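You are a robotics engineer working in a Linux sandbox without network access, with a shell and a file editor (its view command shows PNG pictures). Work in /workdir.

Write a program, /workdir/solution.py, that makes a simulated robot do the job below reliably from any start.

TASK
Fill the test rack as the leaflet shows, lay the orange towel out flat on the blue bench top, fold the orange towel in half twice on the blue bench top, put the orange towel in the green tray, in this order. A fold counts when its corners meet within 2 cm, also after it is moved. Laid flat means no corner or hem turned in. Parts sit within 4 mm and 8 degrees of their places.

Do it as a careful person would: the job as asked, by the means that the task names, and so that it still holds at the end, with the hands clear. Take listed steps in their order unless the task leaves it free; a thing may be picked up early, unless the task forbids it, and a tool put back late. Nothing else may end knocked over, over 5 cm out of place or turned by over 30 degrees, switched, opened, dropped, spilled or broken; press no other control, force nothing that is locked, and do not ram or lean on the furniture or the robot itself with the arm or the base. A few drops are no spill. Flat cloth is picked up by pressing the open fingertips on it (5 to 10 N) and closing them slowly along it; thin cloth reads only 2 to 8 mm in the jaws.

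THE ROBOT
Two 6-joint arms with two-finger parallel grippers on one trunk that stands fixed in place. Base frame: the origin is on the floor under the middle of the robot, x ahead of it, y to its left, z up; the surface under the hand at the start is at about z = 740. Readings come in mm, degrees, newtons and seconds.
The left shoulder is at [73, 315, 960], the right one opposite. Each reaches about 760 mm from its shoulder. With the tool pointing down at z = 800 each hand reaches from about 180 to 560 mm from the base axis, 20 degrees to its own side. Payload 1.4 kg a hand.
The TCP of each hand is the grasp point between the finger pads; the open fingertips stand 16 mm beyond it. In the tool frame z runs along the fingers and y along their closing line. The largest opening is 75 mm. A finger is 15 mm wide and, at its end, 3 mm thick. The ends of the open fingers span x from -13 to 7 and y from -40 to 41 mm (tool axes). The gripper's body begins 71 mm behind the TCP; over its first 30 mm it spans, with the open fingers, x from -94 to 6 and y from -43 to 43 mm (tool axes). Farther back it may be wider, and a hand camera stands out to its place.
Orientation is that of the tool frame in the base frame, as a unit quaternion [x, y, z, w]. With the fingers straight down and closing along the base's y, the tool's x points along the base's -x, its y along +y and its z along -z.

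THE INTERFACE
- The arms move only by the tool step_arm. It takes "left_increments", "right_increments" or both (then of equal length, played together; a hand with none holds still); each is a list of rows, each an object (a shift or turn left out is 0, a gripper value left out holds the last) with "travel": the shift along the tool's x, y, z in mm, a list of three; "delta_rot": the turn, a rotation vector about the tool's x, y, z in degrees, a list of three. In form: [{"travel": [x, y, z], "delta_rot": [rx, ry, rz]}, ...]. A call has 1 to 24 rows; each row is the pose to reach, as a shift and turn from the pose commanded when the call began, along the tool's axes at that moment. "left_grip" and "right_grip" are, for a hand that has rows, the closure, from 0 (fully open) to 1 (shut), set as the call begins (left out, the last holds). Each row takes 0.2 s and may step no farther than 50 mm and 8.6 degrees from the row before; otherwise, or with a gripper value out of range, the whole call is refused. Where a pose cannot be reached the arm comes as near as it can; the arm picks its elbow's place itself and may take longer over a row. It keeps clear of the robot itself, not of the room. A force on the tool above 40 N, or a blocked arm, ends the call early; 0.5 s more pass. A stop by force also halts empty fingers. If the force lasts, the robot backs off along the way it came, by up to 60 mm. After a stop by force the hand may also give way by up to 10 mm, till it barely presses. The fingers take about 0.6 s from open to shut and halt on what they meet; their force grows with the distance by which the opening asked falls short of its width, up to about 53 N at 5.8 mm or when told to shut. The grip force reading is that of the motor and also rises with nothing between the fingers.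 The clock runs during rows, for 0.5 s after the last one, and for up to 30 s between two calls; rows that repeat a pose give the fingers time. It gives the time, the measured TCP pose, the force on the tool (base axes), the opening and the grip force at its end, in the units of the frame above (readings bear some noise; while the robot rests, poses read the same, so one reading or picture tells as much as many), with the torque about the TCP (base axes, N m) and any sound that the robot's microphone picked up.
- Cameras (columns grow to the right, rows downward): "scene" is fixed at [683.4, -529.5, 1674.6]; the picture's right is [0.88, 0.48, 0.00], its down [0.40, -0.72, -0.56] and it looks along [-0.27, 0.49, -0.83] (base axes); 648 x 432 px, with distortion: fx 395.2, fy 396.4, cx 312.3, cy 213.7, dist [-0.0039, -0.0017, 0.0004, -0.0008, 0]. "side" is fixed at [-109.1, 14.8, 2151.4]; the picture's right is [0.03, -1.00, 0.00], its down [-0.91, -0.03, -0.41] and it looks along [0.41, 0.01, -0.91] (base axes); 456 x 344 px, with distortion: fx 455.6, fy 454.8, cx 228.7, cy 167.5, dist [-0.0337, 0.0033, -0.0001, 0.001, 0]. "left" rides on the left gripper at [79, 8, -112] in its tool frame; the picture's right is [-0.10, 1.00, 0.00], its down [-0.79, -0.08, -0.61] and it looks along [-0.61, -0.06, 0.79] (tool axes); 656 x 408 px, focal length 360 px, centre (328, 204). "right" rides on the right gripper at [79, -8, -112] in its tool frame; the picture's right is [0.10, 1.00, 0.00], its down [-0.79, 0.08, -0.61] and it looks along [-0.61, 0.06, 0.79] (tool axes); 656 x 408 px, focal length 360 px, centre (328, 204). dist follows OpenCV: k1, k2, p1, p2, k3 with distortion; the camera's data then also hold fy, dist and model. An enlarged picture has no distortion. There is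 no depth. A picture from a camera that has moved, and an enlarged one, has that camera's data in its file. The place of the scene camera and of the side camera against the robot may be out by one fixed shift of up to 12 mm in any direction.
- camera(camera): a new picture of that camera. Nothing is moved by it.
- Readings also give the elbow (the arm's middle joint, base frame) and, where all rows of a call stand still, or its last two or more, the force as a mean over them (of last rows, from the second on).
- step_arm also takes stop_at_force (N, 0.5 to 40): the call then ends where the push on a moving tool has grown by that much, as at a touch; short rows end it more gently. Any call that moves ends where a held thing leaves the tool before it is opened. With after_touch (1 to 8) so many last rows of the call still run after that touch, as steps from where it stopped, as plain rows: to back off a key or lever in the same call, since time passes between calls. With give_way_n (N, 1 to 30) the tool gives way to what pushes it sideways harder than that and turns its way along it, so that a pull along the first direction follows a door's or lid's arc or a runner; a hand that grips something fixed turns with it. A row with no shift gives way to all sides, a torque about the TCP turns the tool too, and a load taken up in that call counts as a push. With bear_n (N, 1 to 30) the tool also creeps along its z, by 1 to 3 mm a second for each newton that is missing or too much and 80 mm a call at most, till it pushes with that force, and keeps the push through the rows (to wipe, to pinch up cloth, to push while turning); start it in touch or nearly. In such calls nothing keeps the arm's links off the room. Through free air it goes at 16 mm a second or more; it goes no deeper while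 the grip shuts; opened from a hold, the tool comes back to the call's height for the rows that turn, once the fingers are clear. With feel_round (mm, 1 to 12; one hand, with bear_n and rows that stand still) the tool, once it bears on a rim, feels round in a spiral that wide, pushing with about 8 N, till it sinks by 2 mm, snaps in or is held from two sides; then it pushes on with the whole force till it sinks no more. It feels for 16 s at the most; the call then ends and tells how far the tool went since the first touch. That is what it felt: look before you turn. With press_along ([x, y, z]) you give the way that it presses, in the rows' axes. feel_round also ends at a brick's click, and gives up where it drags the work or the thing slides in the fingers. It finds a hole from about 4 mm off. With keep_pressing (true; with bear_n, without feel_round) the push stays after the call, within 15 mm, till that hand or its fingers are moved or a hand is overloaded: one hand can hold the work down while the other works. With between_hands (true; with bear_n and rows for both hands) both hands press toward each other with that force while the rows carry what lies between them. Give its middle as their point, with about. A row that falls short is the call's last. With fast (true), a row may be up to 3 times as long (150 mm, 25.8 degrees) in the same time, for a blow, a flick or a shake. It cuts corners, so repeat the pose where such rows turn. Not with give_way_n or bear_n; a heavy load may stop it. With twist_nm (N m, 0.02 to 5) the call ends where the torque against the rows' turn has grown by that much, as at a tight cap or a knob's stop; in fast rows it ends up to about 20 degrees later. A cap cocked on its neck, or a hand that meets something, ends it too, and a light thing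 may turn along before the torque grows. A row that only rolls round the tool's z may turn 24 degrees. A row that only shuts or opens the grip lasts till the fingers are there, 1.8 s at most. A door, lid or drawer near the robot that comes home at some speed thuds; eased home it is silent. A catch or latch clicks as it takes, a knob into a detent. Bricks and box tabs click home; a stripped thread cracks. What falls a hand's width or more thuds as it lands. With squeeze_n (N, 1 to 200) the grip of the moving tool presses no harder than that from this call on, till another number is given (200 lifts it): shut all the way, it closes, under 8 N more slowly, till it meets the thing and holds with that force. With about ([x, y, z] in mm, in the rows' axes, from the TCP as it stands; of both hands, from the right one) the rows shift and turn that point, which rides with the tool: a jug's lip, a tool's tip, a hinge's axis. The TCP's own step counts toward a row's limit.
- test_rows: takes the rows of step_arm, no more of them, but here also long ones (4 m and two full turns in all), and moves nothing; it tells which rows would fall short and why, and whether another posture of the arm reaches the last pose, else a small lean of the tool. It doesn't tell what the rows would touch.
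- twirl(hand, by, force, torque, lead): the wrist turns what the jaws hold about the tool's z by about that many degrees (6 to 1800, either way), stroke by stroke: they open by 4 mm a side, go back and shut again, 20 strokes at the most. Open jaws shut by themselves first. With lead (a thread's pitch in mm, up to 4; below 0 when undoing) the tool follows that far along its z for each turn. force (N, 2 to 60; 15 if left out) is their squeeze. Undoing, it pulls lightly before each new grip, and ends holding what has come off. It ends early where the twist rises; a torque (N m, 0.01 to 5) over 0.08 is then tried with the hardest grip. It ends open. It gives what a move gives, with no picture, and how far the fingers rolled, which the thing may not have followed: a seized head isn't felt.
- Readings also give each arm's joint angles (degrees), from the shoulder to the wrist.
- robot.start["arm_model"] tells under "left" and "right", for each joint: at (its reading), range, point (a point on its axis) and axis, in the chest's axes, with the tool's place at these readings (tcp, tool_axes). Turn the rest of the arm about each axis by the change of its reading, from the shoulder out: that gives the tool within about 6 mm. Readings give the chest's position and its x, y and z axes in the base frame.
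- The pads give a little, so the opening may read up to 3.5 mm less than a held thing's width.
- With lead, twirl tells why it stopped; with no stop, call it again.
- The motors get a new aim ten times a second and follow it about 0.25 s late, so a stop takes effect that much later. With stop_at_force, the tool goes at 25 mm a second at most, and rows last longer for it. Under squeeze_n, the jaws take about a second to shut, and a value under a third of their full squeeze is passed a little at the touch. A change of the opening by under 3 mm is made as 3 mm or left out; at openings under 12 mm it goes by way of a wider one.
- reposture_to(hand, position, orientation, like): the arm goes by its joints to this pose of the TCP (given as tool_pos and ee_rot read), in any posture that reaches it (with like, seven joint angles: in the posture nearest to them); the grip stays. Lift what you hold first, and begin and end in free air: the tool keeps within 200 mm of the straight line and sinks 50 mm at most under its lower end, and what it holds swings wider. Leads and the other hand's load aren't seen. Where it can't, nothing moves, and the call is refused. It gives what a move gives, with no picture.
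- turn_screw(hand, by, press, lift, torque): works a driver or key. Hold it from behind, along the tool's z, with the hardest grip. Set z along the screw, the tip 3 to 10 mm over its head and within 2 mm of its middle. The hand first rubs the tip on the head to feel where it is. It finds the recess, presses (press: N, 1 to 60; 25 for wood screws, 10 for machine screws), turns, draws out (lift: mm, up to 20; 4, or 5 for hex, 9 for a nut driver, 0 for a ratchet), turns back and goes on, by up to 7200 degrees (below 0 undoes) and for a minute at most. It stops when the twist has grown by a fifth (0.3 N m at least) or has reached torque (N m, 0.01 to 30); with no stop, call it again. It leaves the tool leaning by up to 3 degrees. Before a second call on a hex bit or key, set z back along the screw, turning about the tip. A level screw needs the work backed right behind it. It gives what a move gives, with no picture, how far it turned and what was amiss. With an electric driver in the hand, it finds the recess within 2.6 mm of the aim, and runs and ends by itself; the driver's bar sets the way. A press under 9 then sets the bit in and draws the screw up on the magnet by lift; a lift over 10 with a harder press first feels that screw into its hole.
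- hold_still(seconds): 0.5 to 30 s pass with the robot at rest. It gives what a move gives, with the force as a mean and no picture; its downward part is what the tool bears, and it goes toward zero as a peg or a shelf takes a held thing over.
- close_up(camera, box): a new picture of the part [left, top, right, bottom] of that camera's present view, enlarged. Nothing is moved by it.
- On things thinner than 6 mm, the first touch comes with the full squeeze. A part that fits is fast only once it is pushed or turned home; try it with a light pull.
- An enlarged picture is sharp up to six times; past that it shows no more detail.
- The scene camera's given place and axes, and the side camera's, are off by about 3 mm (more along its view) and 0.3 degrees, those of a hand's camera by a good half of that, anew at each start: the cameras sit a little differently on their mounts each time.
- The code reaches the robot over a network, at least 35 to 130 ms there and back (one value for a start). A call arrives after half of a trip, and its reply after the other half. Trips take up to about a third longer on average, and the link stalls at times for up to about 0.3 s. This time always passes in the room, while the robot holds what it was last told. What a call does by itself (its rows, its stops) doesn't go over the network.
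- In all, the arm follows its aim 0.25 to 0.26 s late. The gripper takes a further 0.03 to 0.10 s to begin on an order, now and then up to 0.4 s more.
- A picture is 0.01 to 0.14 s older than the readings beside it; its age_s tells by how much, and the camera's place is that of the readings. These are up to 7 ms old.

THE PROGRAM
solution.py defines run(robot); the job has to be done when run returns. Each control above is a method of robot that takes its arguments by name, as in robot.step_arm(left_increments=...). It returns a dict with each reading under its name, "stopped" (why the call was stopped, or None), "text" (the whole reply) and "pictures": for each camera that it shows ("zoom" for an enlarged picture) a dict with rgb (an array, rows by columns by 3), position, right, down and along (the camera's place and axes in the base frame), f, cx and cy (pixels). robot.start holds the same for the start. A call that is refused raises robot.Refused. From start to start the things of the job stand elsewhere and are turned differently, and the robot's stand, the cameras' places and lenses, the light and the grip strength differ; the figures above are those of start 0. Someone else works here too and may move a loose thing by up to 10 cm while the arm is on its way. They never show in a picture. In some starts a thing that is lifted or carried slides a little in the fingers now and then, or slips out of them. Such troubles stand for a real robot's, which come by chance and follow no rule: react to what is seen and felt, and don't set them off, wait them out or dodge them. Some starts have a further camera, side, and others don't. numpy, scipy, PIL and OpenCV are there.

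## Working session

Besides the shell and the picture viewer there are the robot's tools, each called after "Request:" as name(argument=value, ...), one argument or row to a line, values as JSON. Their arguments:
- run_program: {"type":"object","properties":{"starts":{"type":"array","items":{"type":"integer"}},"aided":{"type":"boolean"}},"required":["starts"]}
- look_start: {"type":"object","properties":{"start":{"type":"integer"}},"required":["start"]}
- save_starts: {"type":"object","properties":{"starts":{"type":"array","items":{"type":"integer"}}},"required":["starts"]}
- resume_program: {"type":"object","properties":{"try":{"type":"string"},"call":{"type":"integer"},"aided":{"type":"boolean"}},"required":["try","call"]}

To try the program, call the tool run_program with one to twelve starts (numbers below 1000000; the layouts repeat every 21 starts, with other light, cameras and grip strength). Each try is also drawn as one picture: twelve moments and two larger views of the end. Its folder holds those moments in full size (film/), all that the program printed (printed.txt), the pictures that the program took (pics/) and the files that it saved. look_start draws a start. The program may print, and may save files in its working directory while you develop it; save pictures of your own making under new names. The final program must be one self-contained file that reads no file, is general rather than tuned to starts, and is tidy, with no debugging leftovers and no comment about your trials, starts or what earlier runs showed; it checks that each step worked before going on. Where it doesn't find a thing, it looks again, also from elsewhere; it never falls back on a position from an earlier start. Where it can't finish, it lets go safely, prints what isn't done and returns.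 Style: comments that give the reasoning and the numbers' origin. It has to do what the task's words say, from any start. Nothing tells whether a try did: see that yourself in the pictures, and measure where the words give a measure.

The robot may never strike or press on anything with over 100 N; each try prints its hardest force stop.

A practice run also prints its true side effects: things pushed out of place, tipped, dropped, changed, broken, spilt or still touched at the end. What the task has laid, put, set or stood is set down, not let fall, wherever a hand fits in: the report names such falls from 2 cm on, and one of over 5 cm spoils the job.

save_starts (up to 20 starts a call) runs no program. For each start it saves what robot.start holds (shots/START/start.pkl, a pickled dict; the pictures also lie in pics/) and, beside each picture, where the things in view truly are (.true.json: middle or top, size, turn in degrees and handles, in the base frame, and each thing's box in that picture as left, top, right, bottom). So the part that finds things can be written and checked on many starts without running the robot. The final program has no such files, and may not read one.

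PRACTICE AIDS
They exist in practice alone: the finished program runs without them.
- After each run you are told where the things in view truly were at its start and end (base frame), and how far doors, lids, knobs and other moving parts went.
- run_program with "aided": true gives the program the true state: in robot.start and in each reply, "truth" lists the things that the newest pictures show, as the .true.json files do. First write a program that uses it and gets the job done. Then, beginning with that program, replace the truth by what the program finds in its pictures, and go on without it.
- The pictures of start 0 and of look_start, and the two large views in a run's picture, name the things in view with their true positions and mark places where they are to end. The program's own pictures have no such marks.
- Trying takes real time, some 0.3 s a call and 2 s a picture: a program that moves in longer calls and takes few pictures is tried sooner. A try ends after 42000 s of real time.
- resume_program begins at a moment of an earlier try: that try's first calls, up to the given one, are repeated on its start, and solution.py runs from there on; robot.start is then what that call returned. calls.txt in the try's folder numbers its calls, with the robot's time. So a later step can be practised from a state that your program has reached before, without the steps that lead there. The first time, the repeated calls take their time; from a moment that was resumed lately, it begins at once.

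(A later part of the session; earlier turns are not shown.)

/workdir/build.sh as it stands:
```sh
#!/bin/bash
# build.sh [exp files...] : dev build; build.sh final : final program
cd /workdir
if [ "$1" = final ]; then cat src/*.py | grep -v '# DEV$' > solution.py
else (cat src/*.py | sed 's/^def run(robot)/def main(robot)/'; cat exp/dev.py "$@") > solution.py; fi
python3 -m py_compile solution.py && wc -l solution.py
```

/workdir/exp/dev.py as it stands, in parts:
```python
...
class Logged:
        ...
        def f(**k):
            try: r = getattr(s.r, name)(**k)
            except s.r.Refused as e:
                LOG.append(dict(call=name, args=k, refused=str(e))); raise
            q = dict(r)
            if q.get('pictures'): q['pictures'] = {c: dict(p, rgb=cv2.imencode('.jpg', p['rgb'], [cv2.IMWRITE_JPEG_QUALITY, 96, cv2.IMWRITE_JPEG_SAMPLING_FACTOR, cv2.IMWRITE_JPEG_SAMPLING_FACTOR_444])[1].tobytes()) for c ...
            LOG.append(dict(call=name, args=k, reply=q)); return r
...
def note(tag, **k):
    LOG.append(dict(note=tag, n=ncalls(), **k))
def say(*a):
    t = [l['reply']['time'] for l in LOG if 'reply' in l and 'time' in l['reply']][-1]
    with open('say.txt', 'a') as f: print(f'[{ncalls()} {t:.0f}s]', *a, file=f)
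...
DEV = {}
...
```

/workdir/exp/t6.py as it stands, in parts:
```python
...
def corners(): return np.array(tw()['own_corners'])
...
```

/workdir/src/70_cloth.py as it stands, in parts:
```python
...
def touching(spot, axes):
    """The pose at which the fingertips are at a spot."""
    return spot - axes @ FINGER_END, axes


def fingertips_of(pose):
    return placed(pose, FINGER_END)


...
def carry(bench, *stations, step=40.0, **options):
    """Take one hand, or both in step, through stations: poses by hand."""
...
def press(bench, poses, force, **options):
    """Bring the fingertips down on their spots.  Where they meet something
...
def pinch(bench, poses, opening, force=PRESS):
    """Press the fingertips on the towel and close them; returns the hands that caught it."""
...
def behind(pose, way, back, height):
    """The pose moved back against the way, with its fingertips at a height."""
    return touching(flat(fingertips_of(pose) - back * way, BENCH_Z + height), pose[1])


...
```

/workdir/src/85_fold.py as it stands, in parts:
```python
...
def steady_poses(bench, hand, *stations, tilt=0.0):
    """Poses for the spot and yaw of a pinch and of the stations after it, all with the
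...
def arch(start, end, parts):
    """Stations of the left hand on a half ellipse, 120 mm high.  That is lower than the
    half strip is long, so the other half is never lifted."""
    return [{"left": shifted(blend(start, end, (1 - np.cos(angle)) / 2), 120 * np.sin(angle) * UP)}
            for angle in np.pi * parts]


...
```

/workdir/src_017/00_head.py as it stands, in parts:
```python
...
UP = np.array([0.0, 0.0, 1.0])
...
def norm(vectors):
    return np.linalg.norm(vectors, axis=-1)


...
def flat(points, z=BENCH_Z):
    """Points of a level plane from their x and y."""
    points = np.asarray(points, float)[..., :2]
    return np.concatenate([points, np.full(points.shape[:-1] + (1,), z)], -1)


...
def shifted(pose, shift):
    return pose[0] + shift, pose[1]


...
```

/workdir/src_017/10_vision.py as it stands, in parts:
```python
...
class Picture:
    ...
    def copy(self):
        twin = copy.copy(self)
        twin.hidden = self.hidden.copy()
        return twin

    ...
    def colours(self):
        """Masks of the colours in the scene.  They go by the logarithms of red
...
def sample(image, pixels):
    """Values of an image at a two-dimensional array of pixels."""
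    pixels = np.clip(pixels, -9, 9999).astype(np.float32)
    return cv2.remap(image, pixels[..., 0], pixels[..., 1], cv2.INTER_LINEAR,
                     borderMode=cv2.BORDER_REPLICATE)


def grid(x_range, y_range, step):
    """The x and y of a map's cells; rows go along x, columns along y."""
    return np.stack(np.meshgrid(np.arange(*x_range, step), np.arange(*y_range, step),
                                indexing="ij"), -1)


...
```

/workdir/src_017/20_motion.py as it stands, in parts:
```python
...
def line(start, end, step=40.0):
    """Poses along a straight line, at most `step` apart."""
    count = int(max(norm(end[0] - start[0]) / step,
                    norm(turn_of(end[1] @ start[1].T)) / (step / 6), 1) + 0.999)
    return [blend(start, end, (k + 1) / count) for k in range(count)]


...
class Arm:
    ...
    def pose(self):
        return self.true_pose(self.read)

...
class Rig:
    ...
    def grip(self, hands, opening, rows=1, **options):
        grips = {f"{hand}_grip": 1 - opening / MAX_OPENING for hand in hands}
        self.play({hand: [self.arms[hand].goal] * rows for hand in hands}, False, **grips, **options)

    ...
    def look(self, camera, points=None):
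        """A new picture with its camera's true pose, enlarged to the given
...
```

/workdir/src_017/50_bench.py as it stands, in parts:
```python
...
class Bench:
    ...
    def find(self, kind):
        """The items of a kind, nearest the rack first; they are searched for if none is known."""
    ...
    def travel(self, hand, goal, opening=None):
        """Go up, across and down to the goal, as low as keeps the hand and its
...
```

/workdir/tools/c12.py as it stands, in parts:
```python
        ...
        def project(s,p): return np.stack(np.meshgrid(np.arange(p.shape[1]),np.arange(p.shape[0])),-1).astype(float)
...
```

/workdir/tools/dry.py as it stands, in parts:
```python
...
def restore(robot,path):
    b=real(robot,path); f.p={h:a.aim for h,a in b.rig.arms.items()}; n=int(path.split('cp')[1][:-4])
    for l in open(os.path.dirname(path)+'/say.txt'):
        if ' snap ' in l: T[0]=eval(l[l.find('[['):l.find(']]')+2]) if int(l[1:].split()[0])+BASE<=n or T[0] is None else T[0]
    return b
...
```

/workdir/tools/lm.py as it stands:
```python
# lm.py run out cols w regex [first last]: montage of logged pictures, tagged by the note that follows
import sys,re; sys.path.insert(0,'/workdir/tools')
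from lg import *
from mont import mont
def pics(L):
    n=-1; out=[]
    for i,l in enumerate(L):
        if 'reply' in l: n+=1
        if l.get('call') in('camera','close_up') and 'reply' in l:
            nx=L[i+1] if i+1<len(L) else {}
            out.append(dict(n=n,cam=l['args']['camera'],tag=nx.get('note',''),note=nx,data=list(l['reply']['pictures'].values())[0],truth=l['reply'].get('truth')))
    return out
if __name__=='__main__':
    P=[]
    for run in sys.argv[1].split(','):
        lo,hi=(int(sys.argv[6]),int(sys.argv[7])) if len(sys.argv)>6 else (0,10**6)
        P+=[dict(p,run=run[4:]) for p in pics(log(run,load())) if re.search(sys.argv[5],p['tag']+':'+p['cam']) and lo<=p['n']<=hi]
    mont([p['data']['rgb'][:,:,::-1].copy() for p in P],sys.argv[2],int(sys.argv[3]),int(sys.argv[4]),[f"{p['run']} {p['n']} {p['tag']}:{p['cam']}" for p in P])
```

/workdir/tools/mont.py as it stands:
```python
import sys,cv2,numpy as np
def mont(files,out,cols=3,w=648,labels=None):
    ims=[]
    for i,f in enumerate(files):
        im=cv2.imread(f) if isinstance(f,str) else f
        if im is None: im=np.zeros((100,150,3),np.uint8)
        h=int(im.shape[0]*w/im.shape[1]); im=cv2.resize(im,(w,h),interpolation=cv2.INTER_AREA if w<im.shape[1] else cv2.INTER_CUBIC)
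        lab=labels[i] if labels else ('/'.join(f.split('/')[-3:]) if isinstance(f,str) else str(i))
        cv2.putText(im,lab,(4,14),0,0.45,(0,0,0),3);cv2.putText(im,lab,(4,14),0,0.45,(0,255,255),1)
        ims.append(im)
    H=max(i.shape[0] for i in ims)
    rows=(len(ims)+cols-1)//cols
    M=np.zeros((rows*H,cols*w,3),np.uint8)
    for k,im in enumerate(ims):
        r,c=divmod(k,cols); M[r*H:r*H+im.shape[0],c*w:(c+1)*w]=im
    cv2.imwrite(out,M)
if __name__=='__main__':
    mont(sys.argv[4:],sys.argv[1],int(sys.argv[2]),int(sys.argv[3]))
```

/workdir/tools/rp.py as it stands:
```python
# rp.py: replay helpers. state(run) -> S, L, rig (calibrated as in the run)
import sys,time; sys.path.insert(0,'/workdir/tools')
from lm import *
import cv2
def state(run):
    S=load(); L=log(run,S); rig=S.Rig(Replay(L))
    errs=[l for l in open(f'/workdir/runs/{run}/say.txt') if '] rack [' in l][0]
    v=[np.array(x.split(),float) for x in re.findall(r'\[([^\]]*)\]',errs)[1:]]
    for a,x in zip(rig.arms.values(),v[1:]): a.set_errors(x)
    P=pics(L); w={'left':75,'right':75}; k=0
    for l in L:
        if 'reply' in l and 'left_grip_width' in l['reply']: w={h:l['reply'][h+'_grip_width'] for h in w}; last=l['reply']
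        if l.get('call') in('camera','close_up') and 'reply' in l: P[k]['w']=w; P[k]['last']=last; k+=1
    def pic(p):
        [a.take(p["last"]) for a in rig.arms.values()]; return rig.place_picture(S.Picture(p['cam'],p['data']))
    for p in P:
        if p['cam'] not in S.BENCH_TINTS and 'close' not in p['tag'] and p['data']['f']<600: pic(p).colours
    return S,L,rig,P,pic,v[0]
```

```bash
cd /workdir && cat tools/e2.py | head -30; grep -h "tray \[" runs/034_start127/say.txt | head -6; cd tools; python3 lm.py 034_start127 /workdir/v/p.png 4 400 tray 0 282
```

```text
# e2.py run starts tagregex lo cols w [hi]: crops round the towel with the true corners
import sys; sys.path.insert(0,'/workdir/tools')
from rp import *
ims=[];lab=[]
for s in sys.argv[2].split(','):
    s,*r=s.split(':'); lo,hi=(list(map(int,r))+[10**6])[:2] if r else (0,10**6)
    run=sys.argv[1]+'_start'+s; S,L,rig,P,pic,_=state(run)
    for p in P:
        if not(lo<=p['n']<=hi and re.search(sys.argv[3],p['tag']+':'+p['cam'])): continue
        t=[t for t in p['truth'] or [] if t['name']=='orange towel']; q=pic(p)
        m=S.largest_patch(q.colours['orange']>0); ys,xs=np.nonzero(m)
        if not len(ys): continue
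        c=np.array([xs.min()+xs.max(),ys.min()+ys.max()])/2; h=max(np.ptp(xs),np.ptp(ys))*.6+8; k=200/h
        im=cv2.warpAffine(q.rgb[:,:,::-1],np.array([[k,0,200-k*c[0]],[0,k,200-k*c[1]]]),(400,400),flags=cv2.INTER_CUBIC)
        for i,x in enumerate(q.project(np.array(t[0]['own_corners'])) if t else []):
            xy=tuple(np.int32((x-c)*k+200).tolist()); cv2.circle(im,xy,2,(255,0,255),-1); cv2.putText(im,str(i),xy,0,.5,(255,255,255))
        ims.append(im); lab.append(f"{s} {p['n']} {p['tag']}")
mont(ims,'v/p.png',int(sys.argv[4]),int(sys.argv[5]),lab)
[37 60s] items [('green bottle', [436.0, 503.0]), ('vial', [419.0, 139.0]), ('vial', [389.0, 262.0]), ('vial', [399.0, 389.0]), ('blue bottle', [469.0, 263.0]), ('red bottle', [475.0, 331.0]), ('cup', [539.0, 120.0])] leaflet [769.7  21.8 740. ] -6 228.18671800249018 tray [ 632.5 -352.5  740. ]
[273 522s] tray [ 589. -350.  740.] -90.0 [249. 275.]
[275 526s] tray [ 710.9 -346.8  740. ] 1.4688007831573486 [ 37.2 247.7]
[277 529s] tray [ 588.  -318.3  740. ] -1.3322219848632812 [156.7 189.2]
[279 533s] tray [ 624. -320.  740.] -90.0 [193. 201.]
[281 536s] tray [ 724.5 -257.3  740. ] 17.35402488708496 [20.1 71.9]
```

View /workdir/v/p.png

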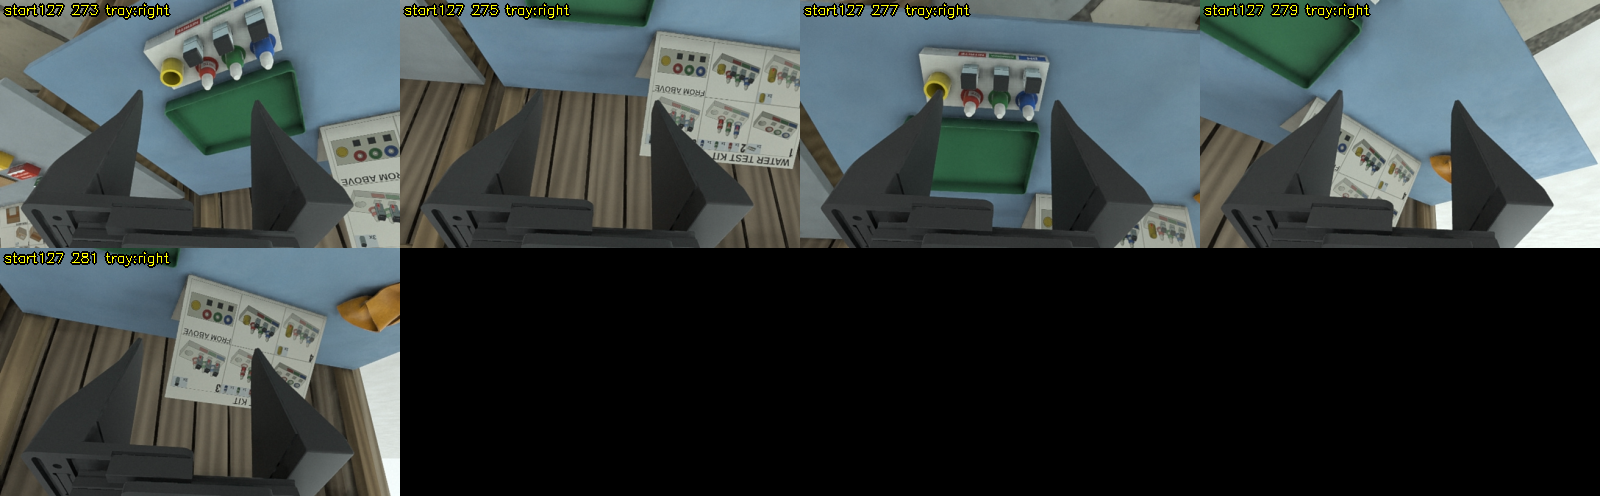

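```bash
cd /workdir && cat > tools/i2.py <<'EOF'
import re,glob,numpy as np,sys
np.set_printoptions(precision=0,suppress=True)
def arr(s): return np.array(eval(s),float)
for r in sorted(glob.glob('/workdir/runs/'+sys.argv[1]+'*')):
    L=open(r+'/say.txt').read().split('\n')
    for i,l in enumerate(L):
        if 'STEP the first fold' in l:
            blk=L[i:i+40]; hs=[x for x in blk if '] hem ' in x][:6]; sn=[x for x in blk if 'snap fold1' in x]
            if not sn: continue
            T=arr(hs[0].split('true ')[1]); c=arr(sn[0][sn[0].find('[['):sn[0].find(']]')+2]); w=[x for x in blk if 'closed' in x][0]
            pr=[x for x in blk if 'press' in x][0]
            out=[]
            for k,h in ((1,'L'),(4,'R')):
                a,b=[np.array(v.split(),float) for v in re.findall(r'\[([-\d. ]+)\]',hs[k].split('hem')[1].split('bow')[0])]
                ia,ib=[np.linalg.norm(T[:,:2]-p,axis=1).argmin() for p in (a,b)]
                near,far=(ia,ib) if T[ia,0]<T[ib,0] else (ib,ia)
                out.append(f"{h} len {np.linalg.norm(T[ia]-T[ib]):.0f} seen-true {((a+b)/2-(T[ia]+T[ib])[:2]/2)} bow {hs[k].split('bow')[1].split()[0]:>3} T-B {(c[near]-c[far])}")
            print(r[-3:],l.split()[-2:],' | '.join(out),re.findall(r"', ([\d.]+),",w))
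EOF
python3 tools/i2.py 034; cd tools; python3 e2.py 034 126,128,129,130,131,132,133,134,135,136,137 "snap-(hang|laid|fold1)XX|look-XX" 6 260 >/dev/null 2>&1; grep -n "FOLD1\|] hem \|RECT fold1" ../runs/017_start1{05,06,09,10}/say.txt | cut -c1-220 | head -24
```

```text
126 ['3', '0'] L len 278 seen-true [-4. -1.] bow  -4 T-B [-13.  -1.   4.] | R len 277 seen-true [2. 3.] bow  -2 T-B [-25. -14.  18.] ['3.9', '4.2']
128 ['3', '16'] L len 271 seen-true [-6. -4.] bow  -7 T-B [-9.  9.  6.] | R len 272 seen-true [-2. 18.] bow -18 T-B [-9.  8.  8.] ['4.3', '3.7']
129 ['6', '9'] L len 278 seen-true [-3. -1.] bow  -2 T-B [-10. -12.   6.] | R len 278 seen-true [-2. 14.] bow  -9 T-B [29. -8. 10.] ['4.2', '4.1']
130 ['6', '9'] L len 275 seen-true [-6. -1.] bow  -2 T-B [25.  2.  6.] | R len 278 seen-true [-2. 15.] bow -13 T-B [27.  4.  7.] ['3.9', '4.3']
131 ['6', '16'] L len 268 seen-true [-4. -2.] bow  -2 T-B [-9. -6.  8.] | R len 273 seen-true [ 1. 21.] bow -14 T-B [26. -3. 14.] ['4.0', '3.8']
132 ['6', '9'] L len 272 seen-true [-5. -2.] bow   3 T-B [27.  2.  8.] | R len 273 seen-true [-1. 17.] bow -14 T-B [25.  3. 11.] ['6.5', '8.2']
133 ['6', '9'] L len 279 seen-true [-0. -1.] bow  -3 T-B [ -9. -12.   4.] | R len 275 seen-true [-0. 14.] bow -13 T-B [33. -8. 12.] ['4.1', '6.3']
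134 ['3', '0'] L len 262 seen-true [ 0. -2.] bow   2 T-B [-8. -8.  9.] | R len 272 seen-true [-5.  6.] bow   2 T-B [ 5. -4. 10.] ['4.2', '5.1']
135 ['3', '16'] L len 278 seen-true [ -3. -11.] bow -11 T-B [-10.   3.   4.] | R len 278 seen-true [-4. 19.] bow -16 T-B [18.  5.  7.] ['4.1', '5.4']
136 ['6', '16'] L len 277 seen-true [-6. -2.] bow  -6 T-B [26. 15.  2.] | R len 277 seen-true [-2. 27.] bow -20 T-B [ 7. 19.  8.] ['3.8', '4.5']
137 ['3', '0'] L len 273 seen-true [-6. -2.] bow  -2 T-B [ -6. -12.   4.] | R len 274 seen-true [-1.  3.] bow  -4 T-B [ 29. -11.   9.] ['4.3', '4.3']
../runs/017_start105/say.txt:129:[331 660s] FOLD1 2
../runs/017_start105/say.txt:130:[331 660s] hem [253. 215.] [528.5 226.5] bow -5 true [[535, 226, 743], [534, -171, 744], [255, -160, 748], [274, 206, 778]]
../runs/017_start105/say.txt:131:[334 667s] hem [249. 193.] [528.5 224.5] bow -15 true [[535, 226, 743], [534, -171, 744], [255, -160, 748], [274, 206, 778]]
../runs/017_start105/say.txt:132:[334 667s] hem [ 533.6 -169.6] [ 250. -157.] bow -7 true [[535, 226, 743], [534, -171, 744], [255, -160, 748], [274, 206, 778]]
../runs/017_start105/say.txt:133:[337 674s] hem [ 533.6 -167.6] [ 253.5 -157. ] bow -6 true [[535, 226, 743], [534, -171, 744], [255, -160, 748], [274, 206, 778]]
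../runs/017_start105/say.txt:141:[361 719s] RECT fold1 [378.3  28. ] -1 [154.5 407.1] area 0.527 true [397  13 397  11] 0.5 pairs [[5, 0], [11, 0], [3, 397], [9, 397]] max 397
../runs/017_start105/say.txt:144:[361 719s] hem [ 310.4 -171.2] [321.  230.5] bow -14 true [[325, 228, 745], [322, -169, 743], [311, -169, 751], [320, 228, 755]]
../runs/017_start105/say.txt:145:[363 724s] hem [ 311.5 -172.5] [359.5 226.5] bow -2 true [[325, 228, 745], [322, -169, 743], [311, -169, 751], [320, 228, 755]]
../runs/017_start106/say.txt:110:[279 608s] FOLD1 4
../runs/017_start106/say.txt:111:[279 608s] hem [405.  246.5] [666.8 212. ] bow -3 true [[669, 214, 743], [632, -167, 743], [359, -145, 747], [404, 248, 753]]
../runs/017_start106/say.txt:112:[282 615s] hem [399.5 244.5] [665.5 209. ] bow -3 true [[669, 214, 743], [632, -167, 743], [359, -145, 747], [404, 248, 753]]
../runs/017_start106/say.txt:113:[282 615s] hem [ 632.5 -164.5] [ 359.5 -143. ] bow 0 true [[669, 214, 743], [632, -167, 743], [359, -145, 747], [404, 248, 753]]
../runs/017_start106/say.txt:114:[285 623s] hem [ 630.5 -162.5] [ 355.5 -140.5] bow -1 true [[669, 214, 743], [632, -167, 743], [359, -145, 747], [404, 248, 753]]
../runs/017_start106/say.txt:122:[308 669s] RECT fold1 [475.4  40. ] -1 [156.9 403.3] area 0.512 true [397  12 393  14] 0.5 pairs [[5, 4], [8, 0], [7, 397], [10, 393]] max 397
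../runs/017_start106/say.txt:125:[308 669s] hem [ 413.5 -158.5] [428.  240.8] bow -23 true [[423, 241, 746], [416, -156, 743], [408, -156, 753], [418, 237, 759]]
../runs/017_start106/say.txt:126:[311 675s] hem [ 407.5 -158.5] [453.  238.5] bow -4 true [[423, 241, 746], [416, -156, 743], [408, -156, 753], [418, 237, 759]]
../runs/017_start110/say.txt:131:[336 709s] FOLD1 2
../runs/017_start110/say.txt:132:[336 709s] hem [261.5 217. ] [531.3 216. ] bow 1 true [[258, -173, 745], [263, 215, 743], [534, 212, 743], [535, -187, 743]]
../runs/017_start110/say.txt:133:[339 716s] hem [261.5 216.5] [529.  212.5] bow 2 true [[258, -173, 745], [263, 215, 743], [534, 212, 743], [535, -187, 743]]
../runs/017_start110/say.txt:134:[339 716s] hem [ 536.5 -186.5] [ 261.5 -172.5] bow -3 true [[258, -173, 745], [263, 215, 743], [534, 212, 743], [535, -187, 743]]
../runs/017_start110/say.txt:135:[342 723s] hem [ 538.5 -182.5] [ 259.5 -170.5] bow -4 true [[258, -173, 745], [263, 215, 743], [534, 212, 743], [535, -187, 743]]
../runs/017_start110/say.txt:143:[365 764s] RECT fold1 [375.1  13.4] -2 [154.8 406.9] area 0.521 true [396  11 397  14] 0.51 pairs [[-11, 2], [-11, 1], [-13, -396], [-13, -397]] max 398
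../runs/017_start110/say.txt:146:[365 764s] hem [ 309.5 -180.5] [321.  216.5] bow -15 true [[308, -181, 752], [321, 215, 746], [332, 214, 743], [319, -183, 743]]
../runs/017_start110/say.txt:147:[367 770s] hem [ 355.5 -178.5] [401.5 210.5] bow 0 true [[308, -181, 752], [321, 215, 746], [332, 214, 743], [319, -183, 743]]
```

```bash
cd /workdir && cat > tools/i3.py <<'EOF'
import re,glob,numpy as np,sys
np.set_printoptions(precision=0,suppress=True)
def arr(s): return np.array(eval(s[s.find('[['):s.find(']]')+2]),float)
def vs(s): return [np.array(v.split(),float) for v in re.findall(r'\[([-\d. ]+)\]',s.split('] ',1)[1].split('true')[0])]
I=lambda v:np.int32(np.round(v)).tolist()
for r in sorted(glob.glob('/workdir/runs/'+sys.argv[1]+'*')):
    L=open(r+'/say.txt').read().split('\n')
    for i,l in enumerate(L):
        if '] lying ' in l:
            tu=[x for x in L[:i] if '] turning' in x][-1]; w=re.findall(r"', ([\d.]+),",[x for x in L[:i] if 'closed' in x][-1]); st=[x for x in L[:i] if 'STEP' in x][-1].split()[-2:]
            nx=lambda k:([x for x in L[i:i+60] if k in x] or [None])[0]
            c0=arr(tu); o=np.argsort(c0[:,1]); (B2,T2),(B1,T1)=[sorted(p,key=lambda k:c0[k,2]) for p in (o[:2],o[2:])]
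            t=vs(tu)[1]; ly=vs(l)[1]; c1=arr(l); hk=arr(nx('snap hook')); f=arr(nx('snap fold2')); tr=nx('snap tray'); k=[B1,T1,T2,B2]
            print(r[-3:],st,w,'turning T2,B2',I(c0[[T2,B2],:2]-t),'lying B1,T1',I(c1[[B1,T1],:2]-ly),'moved',I((c1-c0)[B1,:2]))
            print('     hook',I(hk[k]-[*ly,740]),'\n     end ',I(f[k]-[*ly,740]))
            if tr: g=arr(tr)[k]; print('     tray',I(g-[*g[1,:2],740]))
EOF
python3 tools/i3.py 034; cd tools; python3 lm.py $(for s in 126 128 130 132 134 136; do echo -n 034_start$s,; done | sed 's/,$//') /workdir/v/p.png 4 400 "peek|snap-hook" 0 500
```

```text
126 ['3', '0'] ['8.5'] turning T2,B2 [[-4, 0], [22, 14]] lying B1,T1 [[12, 0], [0, -2]] moved [-5, -17]
     hook [[12, 0, 3], [0, -2, 7], [-8, -84, 43], [0, -86, 26]] 
     end  [[12, 0, 3], [0, -2, 7], [-2, 20, 6], [0, -4, 27]]
     tray [[2, -4, 7], [0, 0, 12], [0, 13, 17], [21, -7, 32]]
128 ['3', '16'] ['8.4'] turning T2,B2 [[-6, 7], [3, -1]] lying B1,T1 [[10, -8], [0, 0]] moved [-5, -27]
     hook [[10, -8, 3], [0, 0, 9], [-18, -87, 44], [-4, -108, 26]] 
     end  [[10, -8, 3], [0, -1, 4], [-20, 17, 3], [-16, 7, 19]]
     tray [[-7, 0, 7], [0, 0, 12], [-13, 18, 11], [-11, 4, 28]]
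129 ['6', '9'] ['8.8'] turning T2,B2 [[31, -3], [6, -1]] lying B1,T1 [[1, 2], [-10, -20]] moved [-5, -17]
     hook [[1, 2, 3], [-10, -20, 8], [33, -112, 32], [-1, -100, 24]] 
     end  [[1, 2, 3], [-10, -20, 9], [29, -52, 51], [-4, -58, 37]]
     tray [[6, 33, 7], [0, 0, 13], [55, 71, 7], [9, 32, 13]]
130 ['6', '9'] ['7.4'] turning T2,B2 [[30, 3], [2, -1]] lying B1,T1 [[2, 0], [27, 4]] moved [-9, -27]
     hook [[2, 0, 3], [27, 4, 9], [23, -97, 32], [-4, -106, 18]] 
     end  [[2, 0, 3], [27, 4, 8], [19, 28, 3], [-13, 11, 8]]
     tray [[-25, 7, 21], [0, 0, 13], [11, 25, 12], [-3, 16, 20]]
131 ['6', '16'] ['7.9'] turning T2,B2 [[30, 7], [4, -2]] lying B1,T1 [[7, 6], [-1, -6]] moved [-2, -14]
     hook [[7, 6, 3], [-1, -6, 12], [18, -109, 33], [-2, -101, 30]] 
     end  [[7, 6, 3], [-1, -6, 12], [32, 42, 3], [6, 12, 18]]
132 ['6', '9'] ['7.9'] turning T2,B2 [[28, 4], [4, 0]] lying B1,T1 [[2, 4], [28, 6]] moved [-9, -25]
     hook [[2, 4, 3], [28, 6, 11], [22, -86, 32], [0, -100, 15]] 
     end  [[2, 4, 3], [28, 6, 8], [20, 29, 3], [-12, 14, 9]]
     tray [[-18, 7, 22], [0, 0, 13], [8, 23, 11], [-16, 9, 28]]
133 ['6', '9'] ['7.4'] turning T2,B2 [[34, -8], [0, 0]] lying B1,T1 [[0, 0], [-8, -12]] moved [-13, -29]
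     hook [[0, 0, 3], [-8, -12, 7], [4, -110, 32], [0, -110, 27]] 
     end  [[0, 0, 3], [-8, -12, 7], [18, 32, 3], [-16, 2, 10]]
134 ['3', '0'] ['7.9'] turning T2,B2 [[6, -5], [1, -1]] lying B1,T1 [[-2, 2], [-9, -9]] moved [-8, -22]
     hook [[-2, 2, 3], [-9, -9, 12], [6, -105, 35], [0, -100, 28]] 
     end  [[-2, 3, 3], [-10, -8, 12], [4, 32, 19], [-5, 0, 21]]
136 ['6', '16'] ['7.5'] turning T2,B2 [[12, 18], [5, -1]] lying B1,T1 [[2, 2], [28, 15]] moved [-4, -15]
     hook [[2, 2, 3], [28, 15, 5], [8, -95, 35], [4, -108, 26]] 
     end  [[3, 2, 3], [28, 15, 5], [16, 9, 17], [4, -9, 20]]
     tray [[-33, -5, 7], [0, 0, 13], [-12, -16, 18], [-21, -32, 24]]
137 ['3', '0'] ['7.9'] turning T2,B2 [[32, -12], [4, 0]] lying B1,T1 [[1, 2], [-4, -12]] moved [-8, -20]
     hook [[1, 2, 6], [-4, -12, 10], [36, -95, 31], [4, -97, 25]] 
     end  [[1, 2, 5], [-4, -12, 9], [37, 27, 3], [-4, -6, 14]]
```

View /workdir/v/p.png

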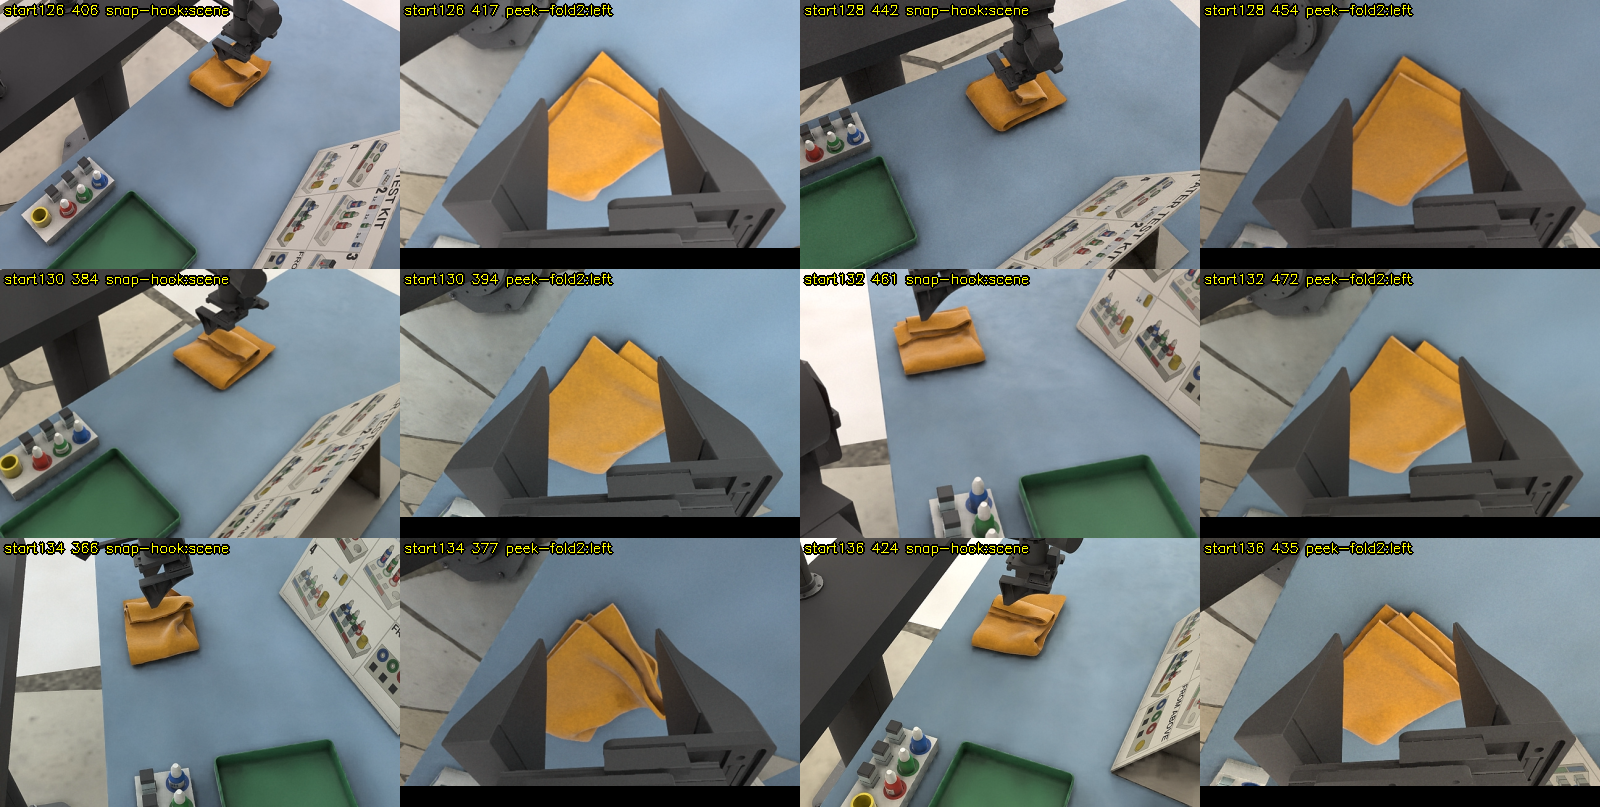

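```bash
cd /workdir && cat > tools/i4.py <<'EOF'
from rp import *
ims=[];lab=[]
for s in sys.argv[2].split(','):
    run=sys.argv[1]+'_start'+s; S,L,rig,P,pic,_=state(run)
    ly=[np.array(re.findall(r'\[([-\d. ]+)\]',l.split('lying')[1])[1].split(),float) for l in open(f'/workdir/runs/{run}/say.txt') if '] lying' in l][0]
    G=S.grid((ly[0]-50,ly[0]+190),(ly[1]-260,ly[1]+60),1)[:,::-1]; out=[]
    for tag in ('snap-hook','snap-fold2'):
        p=[p for p in P if p['tag']==tag][0]; q=pic(p); px=q.project(S.flat(G,748))
        im=S.sample(q.rgb,px)[::-1,:,::-1].copy(); m=S.sample(q.colours['orange'],px)>.5
        out.append([int(G[k][m[k]][:,1].min()-ly[1]) if m[k].any() else None for k in (70,110,150)])
        t=[t for t in p['truth'] if t['name']=='orange towel'][0]
        for i,c in enumerate(t['own_corners']): cv2.circle(im,(int(ly[1]+60-c[1]),int(ly[0]+190-c[0])),2,(255,0,255),-1)
        cv2.line(im,(60+200,0),(60+200,240),(255,255,255),1); ims.append(im); lab.append(s+tag[4:])
    print(s,out,np.int32(q.pose[0]))
mont(ims,'/workdir/v/p.png',6,265,lab)
EOF
cd tools && python3 i4.py 034 126,128,130,131,132,133,134,136,137
```

```text
126 [[-190, -188, -182], [-189, -188, -182]] [ 796 -428 1689]
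128 [[-193, -190, -185], [-193, -190, -185]] [ 931 -117 1662]
130 [[-191, -189, -187], [-191, -191, -187]] [ 984 -431 1569]
131 [[-177, -186, -180], [-184, -185, -180]] [ 919  863 1786]
132 [[-179, -175, -173], [-179, -176, -173]] [ 316 -806 1405]
133 [[-198, -108, -143], [-197, -193, -188]] [ 416  882 1548]
134 [[-206, -201, -193], [-203, -197, -192]] [ 402 -674 1529]
136 [[-196, -195, -186], [-196, -194, -187]] [ 632 -636 1508]
137 [[-82, -149, -192], [-196, -194, -192]] [ 684  691 1675]
```

View /workdir/v/p.png

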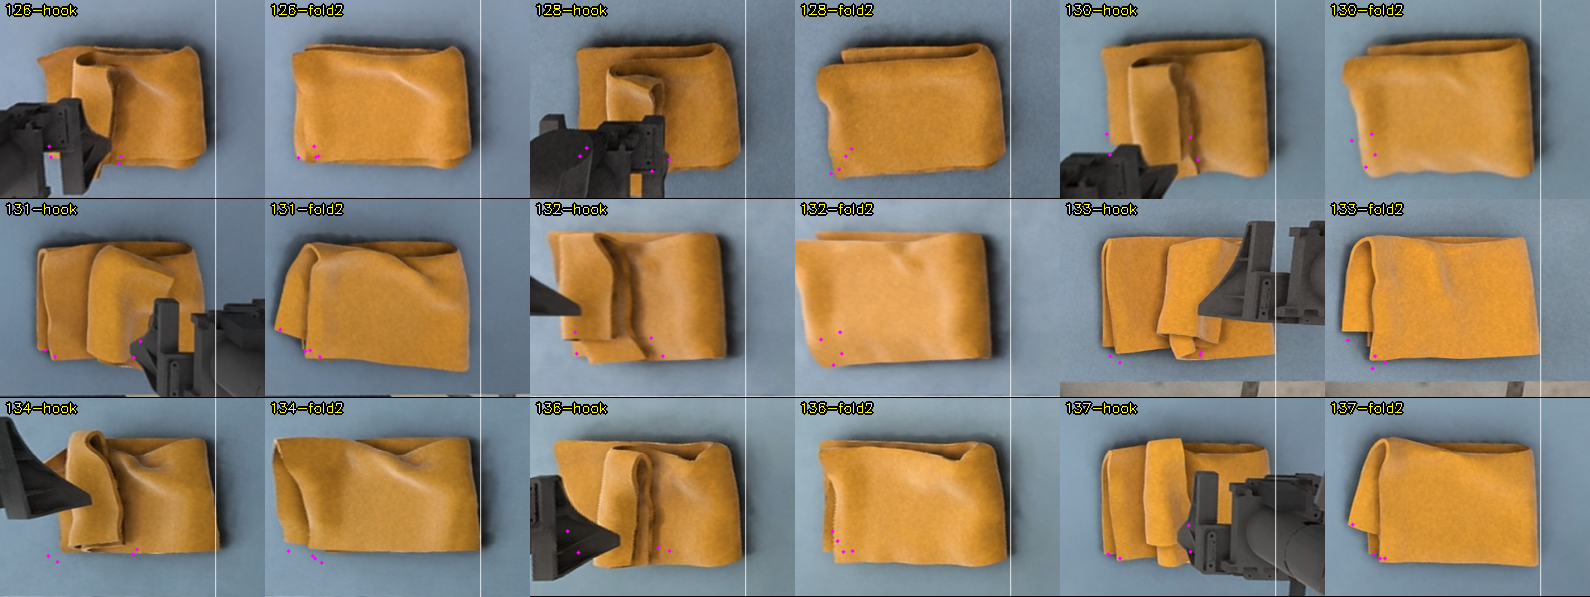

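```bash
cd /workdir
cat > exp/x8.py <<'EOF'
def main(robot):
    bench = restore(robot, '/workdir/runs/017_start115/cp175.pkl'); DEV['base'] = 175; rig = bench.rig; h = 'left'; c = corners()
    inset, short, force = VAR
    lying = flat(c[3], 750); across, along = X, Y
    def m(tag):
        rig.look('side', lying + np.array([(x, y, z) for x in (-40, 200) for y in (-240, 30) for z in (0, 40)])); note('snap-' + tag)
        c = corners()[[0, 3, 2, 1]]; say(tag, np.int32(c - [*lying[:2], 740]).tolist(), 'tip', fingertips_of(rig.arms[h].pose) - [*lying[:2], 740], rig.arms[h].width, 'wall', int(time.time() - DEV['t0']))
    to_end = 49 * across - short * along + 34 * UP
    start, end = steady_poses(bench, h, (flat(c[2], 750) + 48 * across + inset * along, 0), (lying - 15 * along + to_end, 0))
    bench.travel(h, shifted(start, 60 * UP), 75); pinch(bench, {h: start}, 56, 9)
    carry(bench, *arch(start, end, np.linspace(0.05, 0.6, 11)), step=30, free=False); m('top')
    lying = flat(corners()[3], 750); end = touching(lying + to_end, end[1])
    carry(bench, *arch(start, end, np.linspace(0.6, 1, 9)), step=30, free=False); m('end')
    press(bench, {h: shifted(end, -20 * UP)}, force); m('pinned')
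    rig.grip([h], 75, 2, squeeze_n=200); m('open')
    carry(bench, {h: shifted(end, 35 * UP)}, free=False); m('up')
    brush = shifted(end, 20 * across)
    carry(bench, {h: behind(brush, along, 85, 80)}, free=False, left_grip=1)
    carry(bench, *({h: behind(brush, along, back, height)} for back, height in ((82, 27), (0, 29), (-30, 60), (-30, 140))), step=15, free=False); m('brushed')
VAR = 34, 65, 4
EOF
./build.sh exp/t6.py exp/x8.py
```

```text
2577 solution.py
```

Request:
resume_program(
  try="017_start115",
  call=175,
  aided=true,
)

```text
start 115: the program ran to its end; ended at 395 s after 18 calls; force stops 0; side effects: kit acidity on the floor; kit vial on the floor; kit ammonia on the floor; kit nitrite on the floor; kit vial on the floor; kit cup on the floor; picture: runs/035_start115/film.png
truly, at the start (base frame, mm): acidity test bottle middle [225.0, 126.0, 776.0], turned -117.0 degrees; sample vial middle [259.0, 460.0, 770.0], turned 159.0 degrees; ammonia test bottle middle [340.0, 409.0, 776.0], turned -32.0 degrees; sample vial middle [253.0, 317.0, 770.0], turned 8.0 degrees; nitrite test bottle middle [441.0, 515.0, 776.0], turned 59.0 degrees; sample vial middle [461.0, 207.0, 770.0], turned 161.0 degrees; sample cup middle [351.0, 296.0, 765.0], turned 107.0 degrees; orange towel middle [511.0, 342.0, 761.0], its own corners [[515.0, 373.0, 743.0], [585.0, 258.0, 743.0], [536.0, 230.0, 759.0], [428.0, 428.0, 743.0]], 29% lying open; blue bench top top [565.0, 40.0, 740.0], turned -90.0 degrees; green tray top [480.0, -300.0, 744.0], turned -90.0 degrees; test rack middle [295.0, -280.0, 754.0], turned -90.0 degrees; towel tray middle [480.0, -300.0, 755.0], turned -90.0 degrees
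truly, at the end (base frame, mm): acidity test bottle middle [159.0, 604.0, 13.0], turned -86.0 degrees; sample vial middle [185.0, 653.0, 10.0], turned -20.0 degrees; ammonia test bottle middle [-143.0, 687.0, 13.0], turned -31.0 degrees; sample vial middle [256.0, 318.0, 750.0], turned 23.0 degrees; nitrite test bottle middle [-1250.0, 315.0, 13.0], turned -166.0 degrees; sample vial middle [116.0, 642.0, 10.0], turned 50.0 degrees; sample cup middle [370.0, 801.0, 17.0], turned -156.0 degrees; orange towel middle [368.0, 187.0, 752.0], its own corners [[309.0, 270.0, 743.0], [316.0, 280.0, 766.0], [315.0, 303.0, 743.0], [301.0, 269.0, 748.0]], 28% lying open; blue bench top top [565.0, 40.0, 740.0], turned -90.0 degrees; green tray top [480.0, -300.0, 744.0], turned -90.0 degrees; test rack middle [295.0, -280.0, 754.0], turned -90.0 degrees; test kit leaflet middle [754.0, 61.0, 873.0], turned -98.0 degrees; towel tray middle [480.0, -300.0, 755.0], turned -90.0 degrees
```

```bash
cd /workdir && cat runs/035*/say.txt | cut -c1-200; cd tools; python3 lm.py 035_start115 /workdir/v/p.png 3 500 snap 0 100
```

```text
[3 370s]   press [('left', 14.1, 19, array([ 0. , -0.1,  7.9]))]
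[4 373s]   closed [('left', 8.8, 41.1)]
[7 379s] top [[-3, -22, 3], [-11, -23, 8], [18, -206, 154], [12, -191, 124]] tip [  44.  -178.5  143.1] 8.5 wall 100
[9 382s] end [[8, 1, 3], [0, 0, 8], [23, -92, 56], [20, -77, 26]] tip [ 48.8 -65.5  43.9] 8.5 wall 132
[10 384s]   press [('left', 3.7, 4, array([-1. , -0.6,  5.8]))]
[11 384s] pinned [[8, 1, 3], [0, 0, 8], [24, -87, 47], [21, -77, 21]] tip [ 46.7 -63.4  24.1] 8.5 wall 155
[13 386s] open [[8, 1, 3], [0, 0, 8], [0, -55, 45], [11, -58, 25]] tip [ 48.2 -63.6  19.2] 74.5 wall 167
[15 388s] up [[8, 1, 3], [0, 0, 8], [0, -54, 44], [11, -58, 25]] tip [ 49.7 -63.7  77.1] 74.5 wall 175
[18 395s] brushed [[8, 1, 3], [0, 0, 8], [14, 34, 3], [15, 11, 26]] tip [ 68.3 -34.1 137.6] 0.0 wall 201
```

View /workdir/v/p.png

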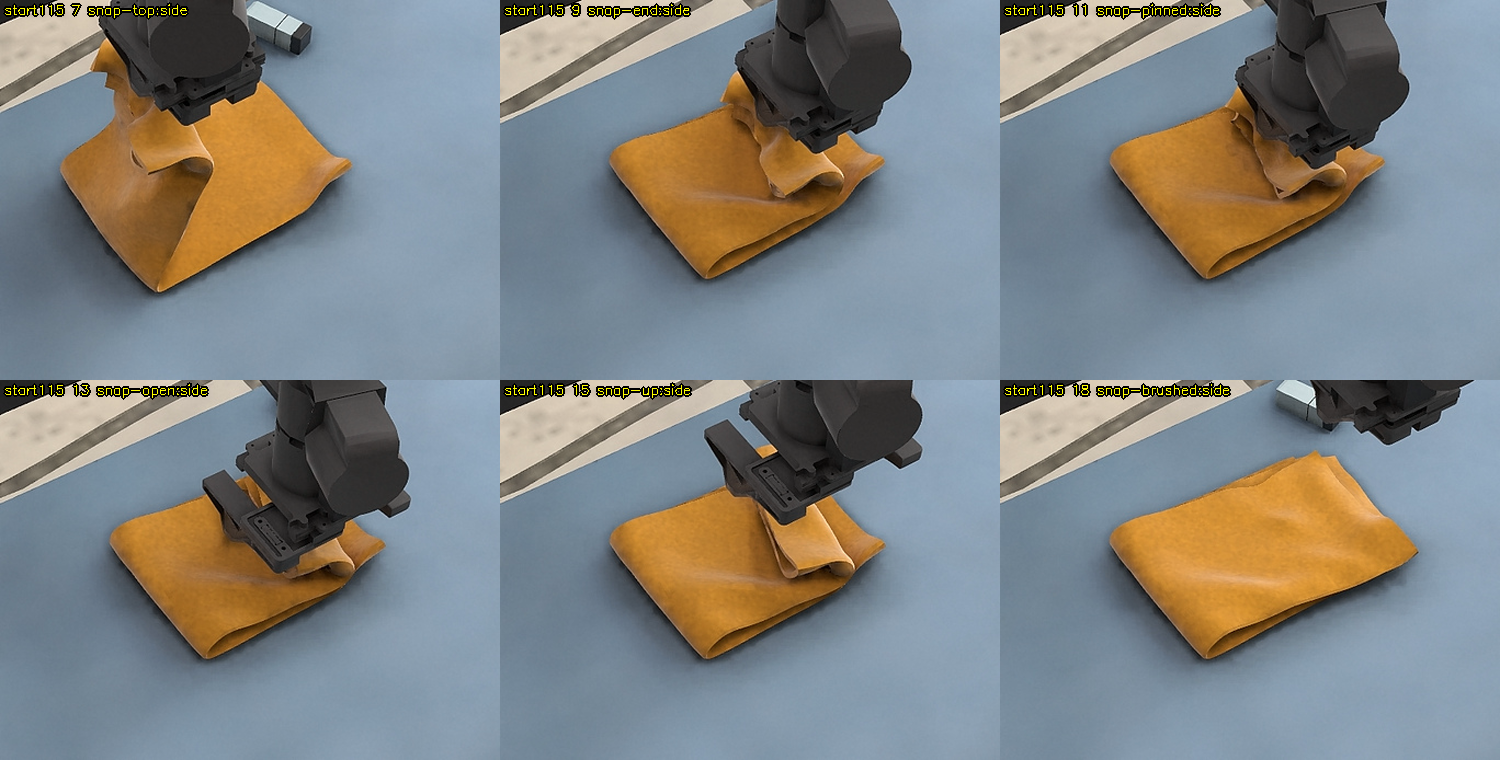

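```bash
cd /workdir
cat > exp/x8.py <<'EOF'
def main(robot):
    bench = restore(robot, '/workdir/runs/017_start115/cp175.pkl'); DEV['base'] = 175; rig = bench.rig; h = 'left'; c = corners()
    side, shorts = VAR
    lying = flat(c[3], 750); across, along = X, Y
    def m(tag, own=False):
        if own: rig.look(h); note('own-' + tag)
        rig.look('side', lying + np.array([(x, y, z) for x in (-40, 200) for y in (-240, 30) for z in (0, 40)])); note('snap-' + tag)
        c = corners()[[0, 3, 2, 1]]; say(tag, np.int32(c - [*lying[:2], 740]).tolist(), 'tip', fingertips_of(rig.arms[h].pose) - [*lying[:2], 740], rig.arms[h].width, 'wall', int(time.time() - DEV['t0']))
    to_end = lambda short: side * across - short * along + 34 * UP
    start, end = steady_poses(bench, h, (flat(c[2], 750) + side * across + 34 * along, 0), (lying - 20 * along + to_end(shorts[0]), 0))
    bench.travel(h, shifted(start, 60 * UP), 75); pinch(bench, {h: start}, 56, 9)
    carry(bench, *arch(start, end, np.linspace(0.05, 0.6, 11)), step=30, free=False); m('top', 1)
    lying = flat(corners()[3], 750)
    for k, short in enumerate(shorts):
        if k: carry(bench, *arch(start, end, np.linspace(1, 0.6, 7)), step=30, free=False)
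        end = touching(lying + to_end(short), end[1])
        carry(bench, *arch(start, end, np.linspace(0.6, 1, 9)), step=30, free=False); m(f'end{short}', 1)
    rig.grip([h], 75, 2, squeeze_n=200)
    carry(bench, {h: shifted(end, 35 * UP)}, free=False); m('up')
    brush = shifted(end, (68 - side) * across)
    carry(bench, {h: behind(brush, along, 48, 80)}, free=False, left_grip=1)
    carry(bench, *({h: behind(brush, along, back, height)} for back, height in ((45, 27), (-25, 29), (-55, 60), (-55, 140))), step=15, free=False); m('brushed')
VAR = 70, (135, 125, 115, 105, 95, 85)
EOF
./build.sh exp/t6.py exp/x8.py
```

```text
2580 solution.py
```

Request:
resume_program(
  try="017_start115",
  call=175,
  aided=true,
)

```text
start 115: the program ran to its end; ended at 425 s after 38 calls; force stops 0; side effects: kit acidity on the floor; kit vial on the floor; kit ammonia on the floor; kit nitrite on the floor; kit vial on the floor; kit cup on the floor; picture: runs/036_start115/film.png
truly, at the start (base frame, mm): acidity test bottle middle [225.0, 126.0, 776.0], turned -117.0 degrees; sample vial middle [259.0, 460.0, 770.0], turned 159.0 degrees; ammonia test bottle middle [340.0, 409.0, 776.0], turned -32.0 degrees; sample vial middle [253.0, 317.0, 770.0], turned 8.0 degrees; nitrite test bottle middle [441.0, 515.0, 776.0], turned 59.0 degrees; sample vial middle [461.0, 207.0, 770.0], turned 161.0 degrees; sample cup middle [351.0, 296.0, 765.0], turned 107.0 degrees; orange towel middle [511.0, 342.0, 761.0], its own corners [[515.0, 373.0, 743.0], [585.0, 258.0, 743.0], [536.0, 230.0, 759.0], [428.0, 428.0, 743.0]], 29% lying open; blue bench top top [565.0, 40.0, 740.0], turned -90.0 degrees; green tray top [480.0, -300.0, 744.0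], turned -90.0 degrees; test rack middle [295.0, -280.0, 754.0], turned -90.0 degrees; towel tray middle [480.0, -300.0, 755.0], turned -90.0 degrees
truly, at the end (base frame, mm): sample vial middle [256.0, 318.0, 750.0], turned 23.0 degrees; orange towel middle [370.0, 191.0, 752.0], its own corners [[311.0, 275.0, 743.0], [310.0, 284.0, 766.0], [306.0, 300.0, 748.0], [302.0, 274.0, 748.0]], 28% lying open; blue bench top top [565.0, 40.0, 740.0], turned -90.0 degrees; green tray top [480.0, -300.0, 744.0], turned -90.0 degrees; test rack middle [295.0, -280.0, 754.0], turned -90.0 degrees; test kit leaflet middle [754.0, 61.0, 873.0], turned -98.0 degrees; towel tray middle [480.0, -300.0, 755.0], turned -90.0 degrees
```

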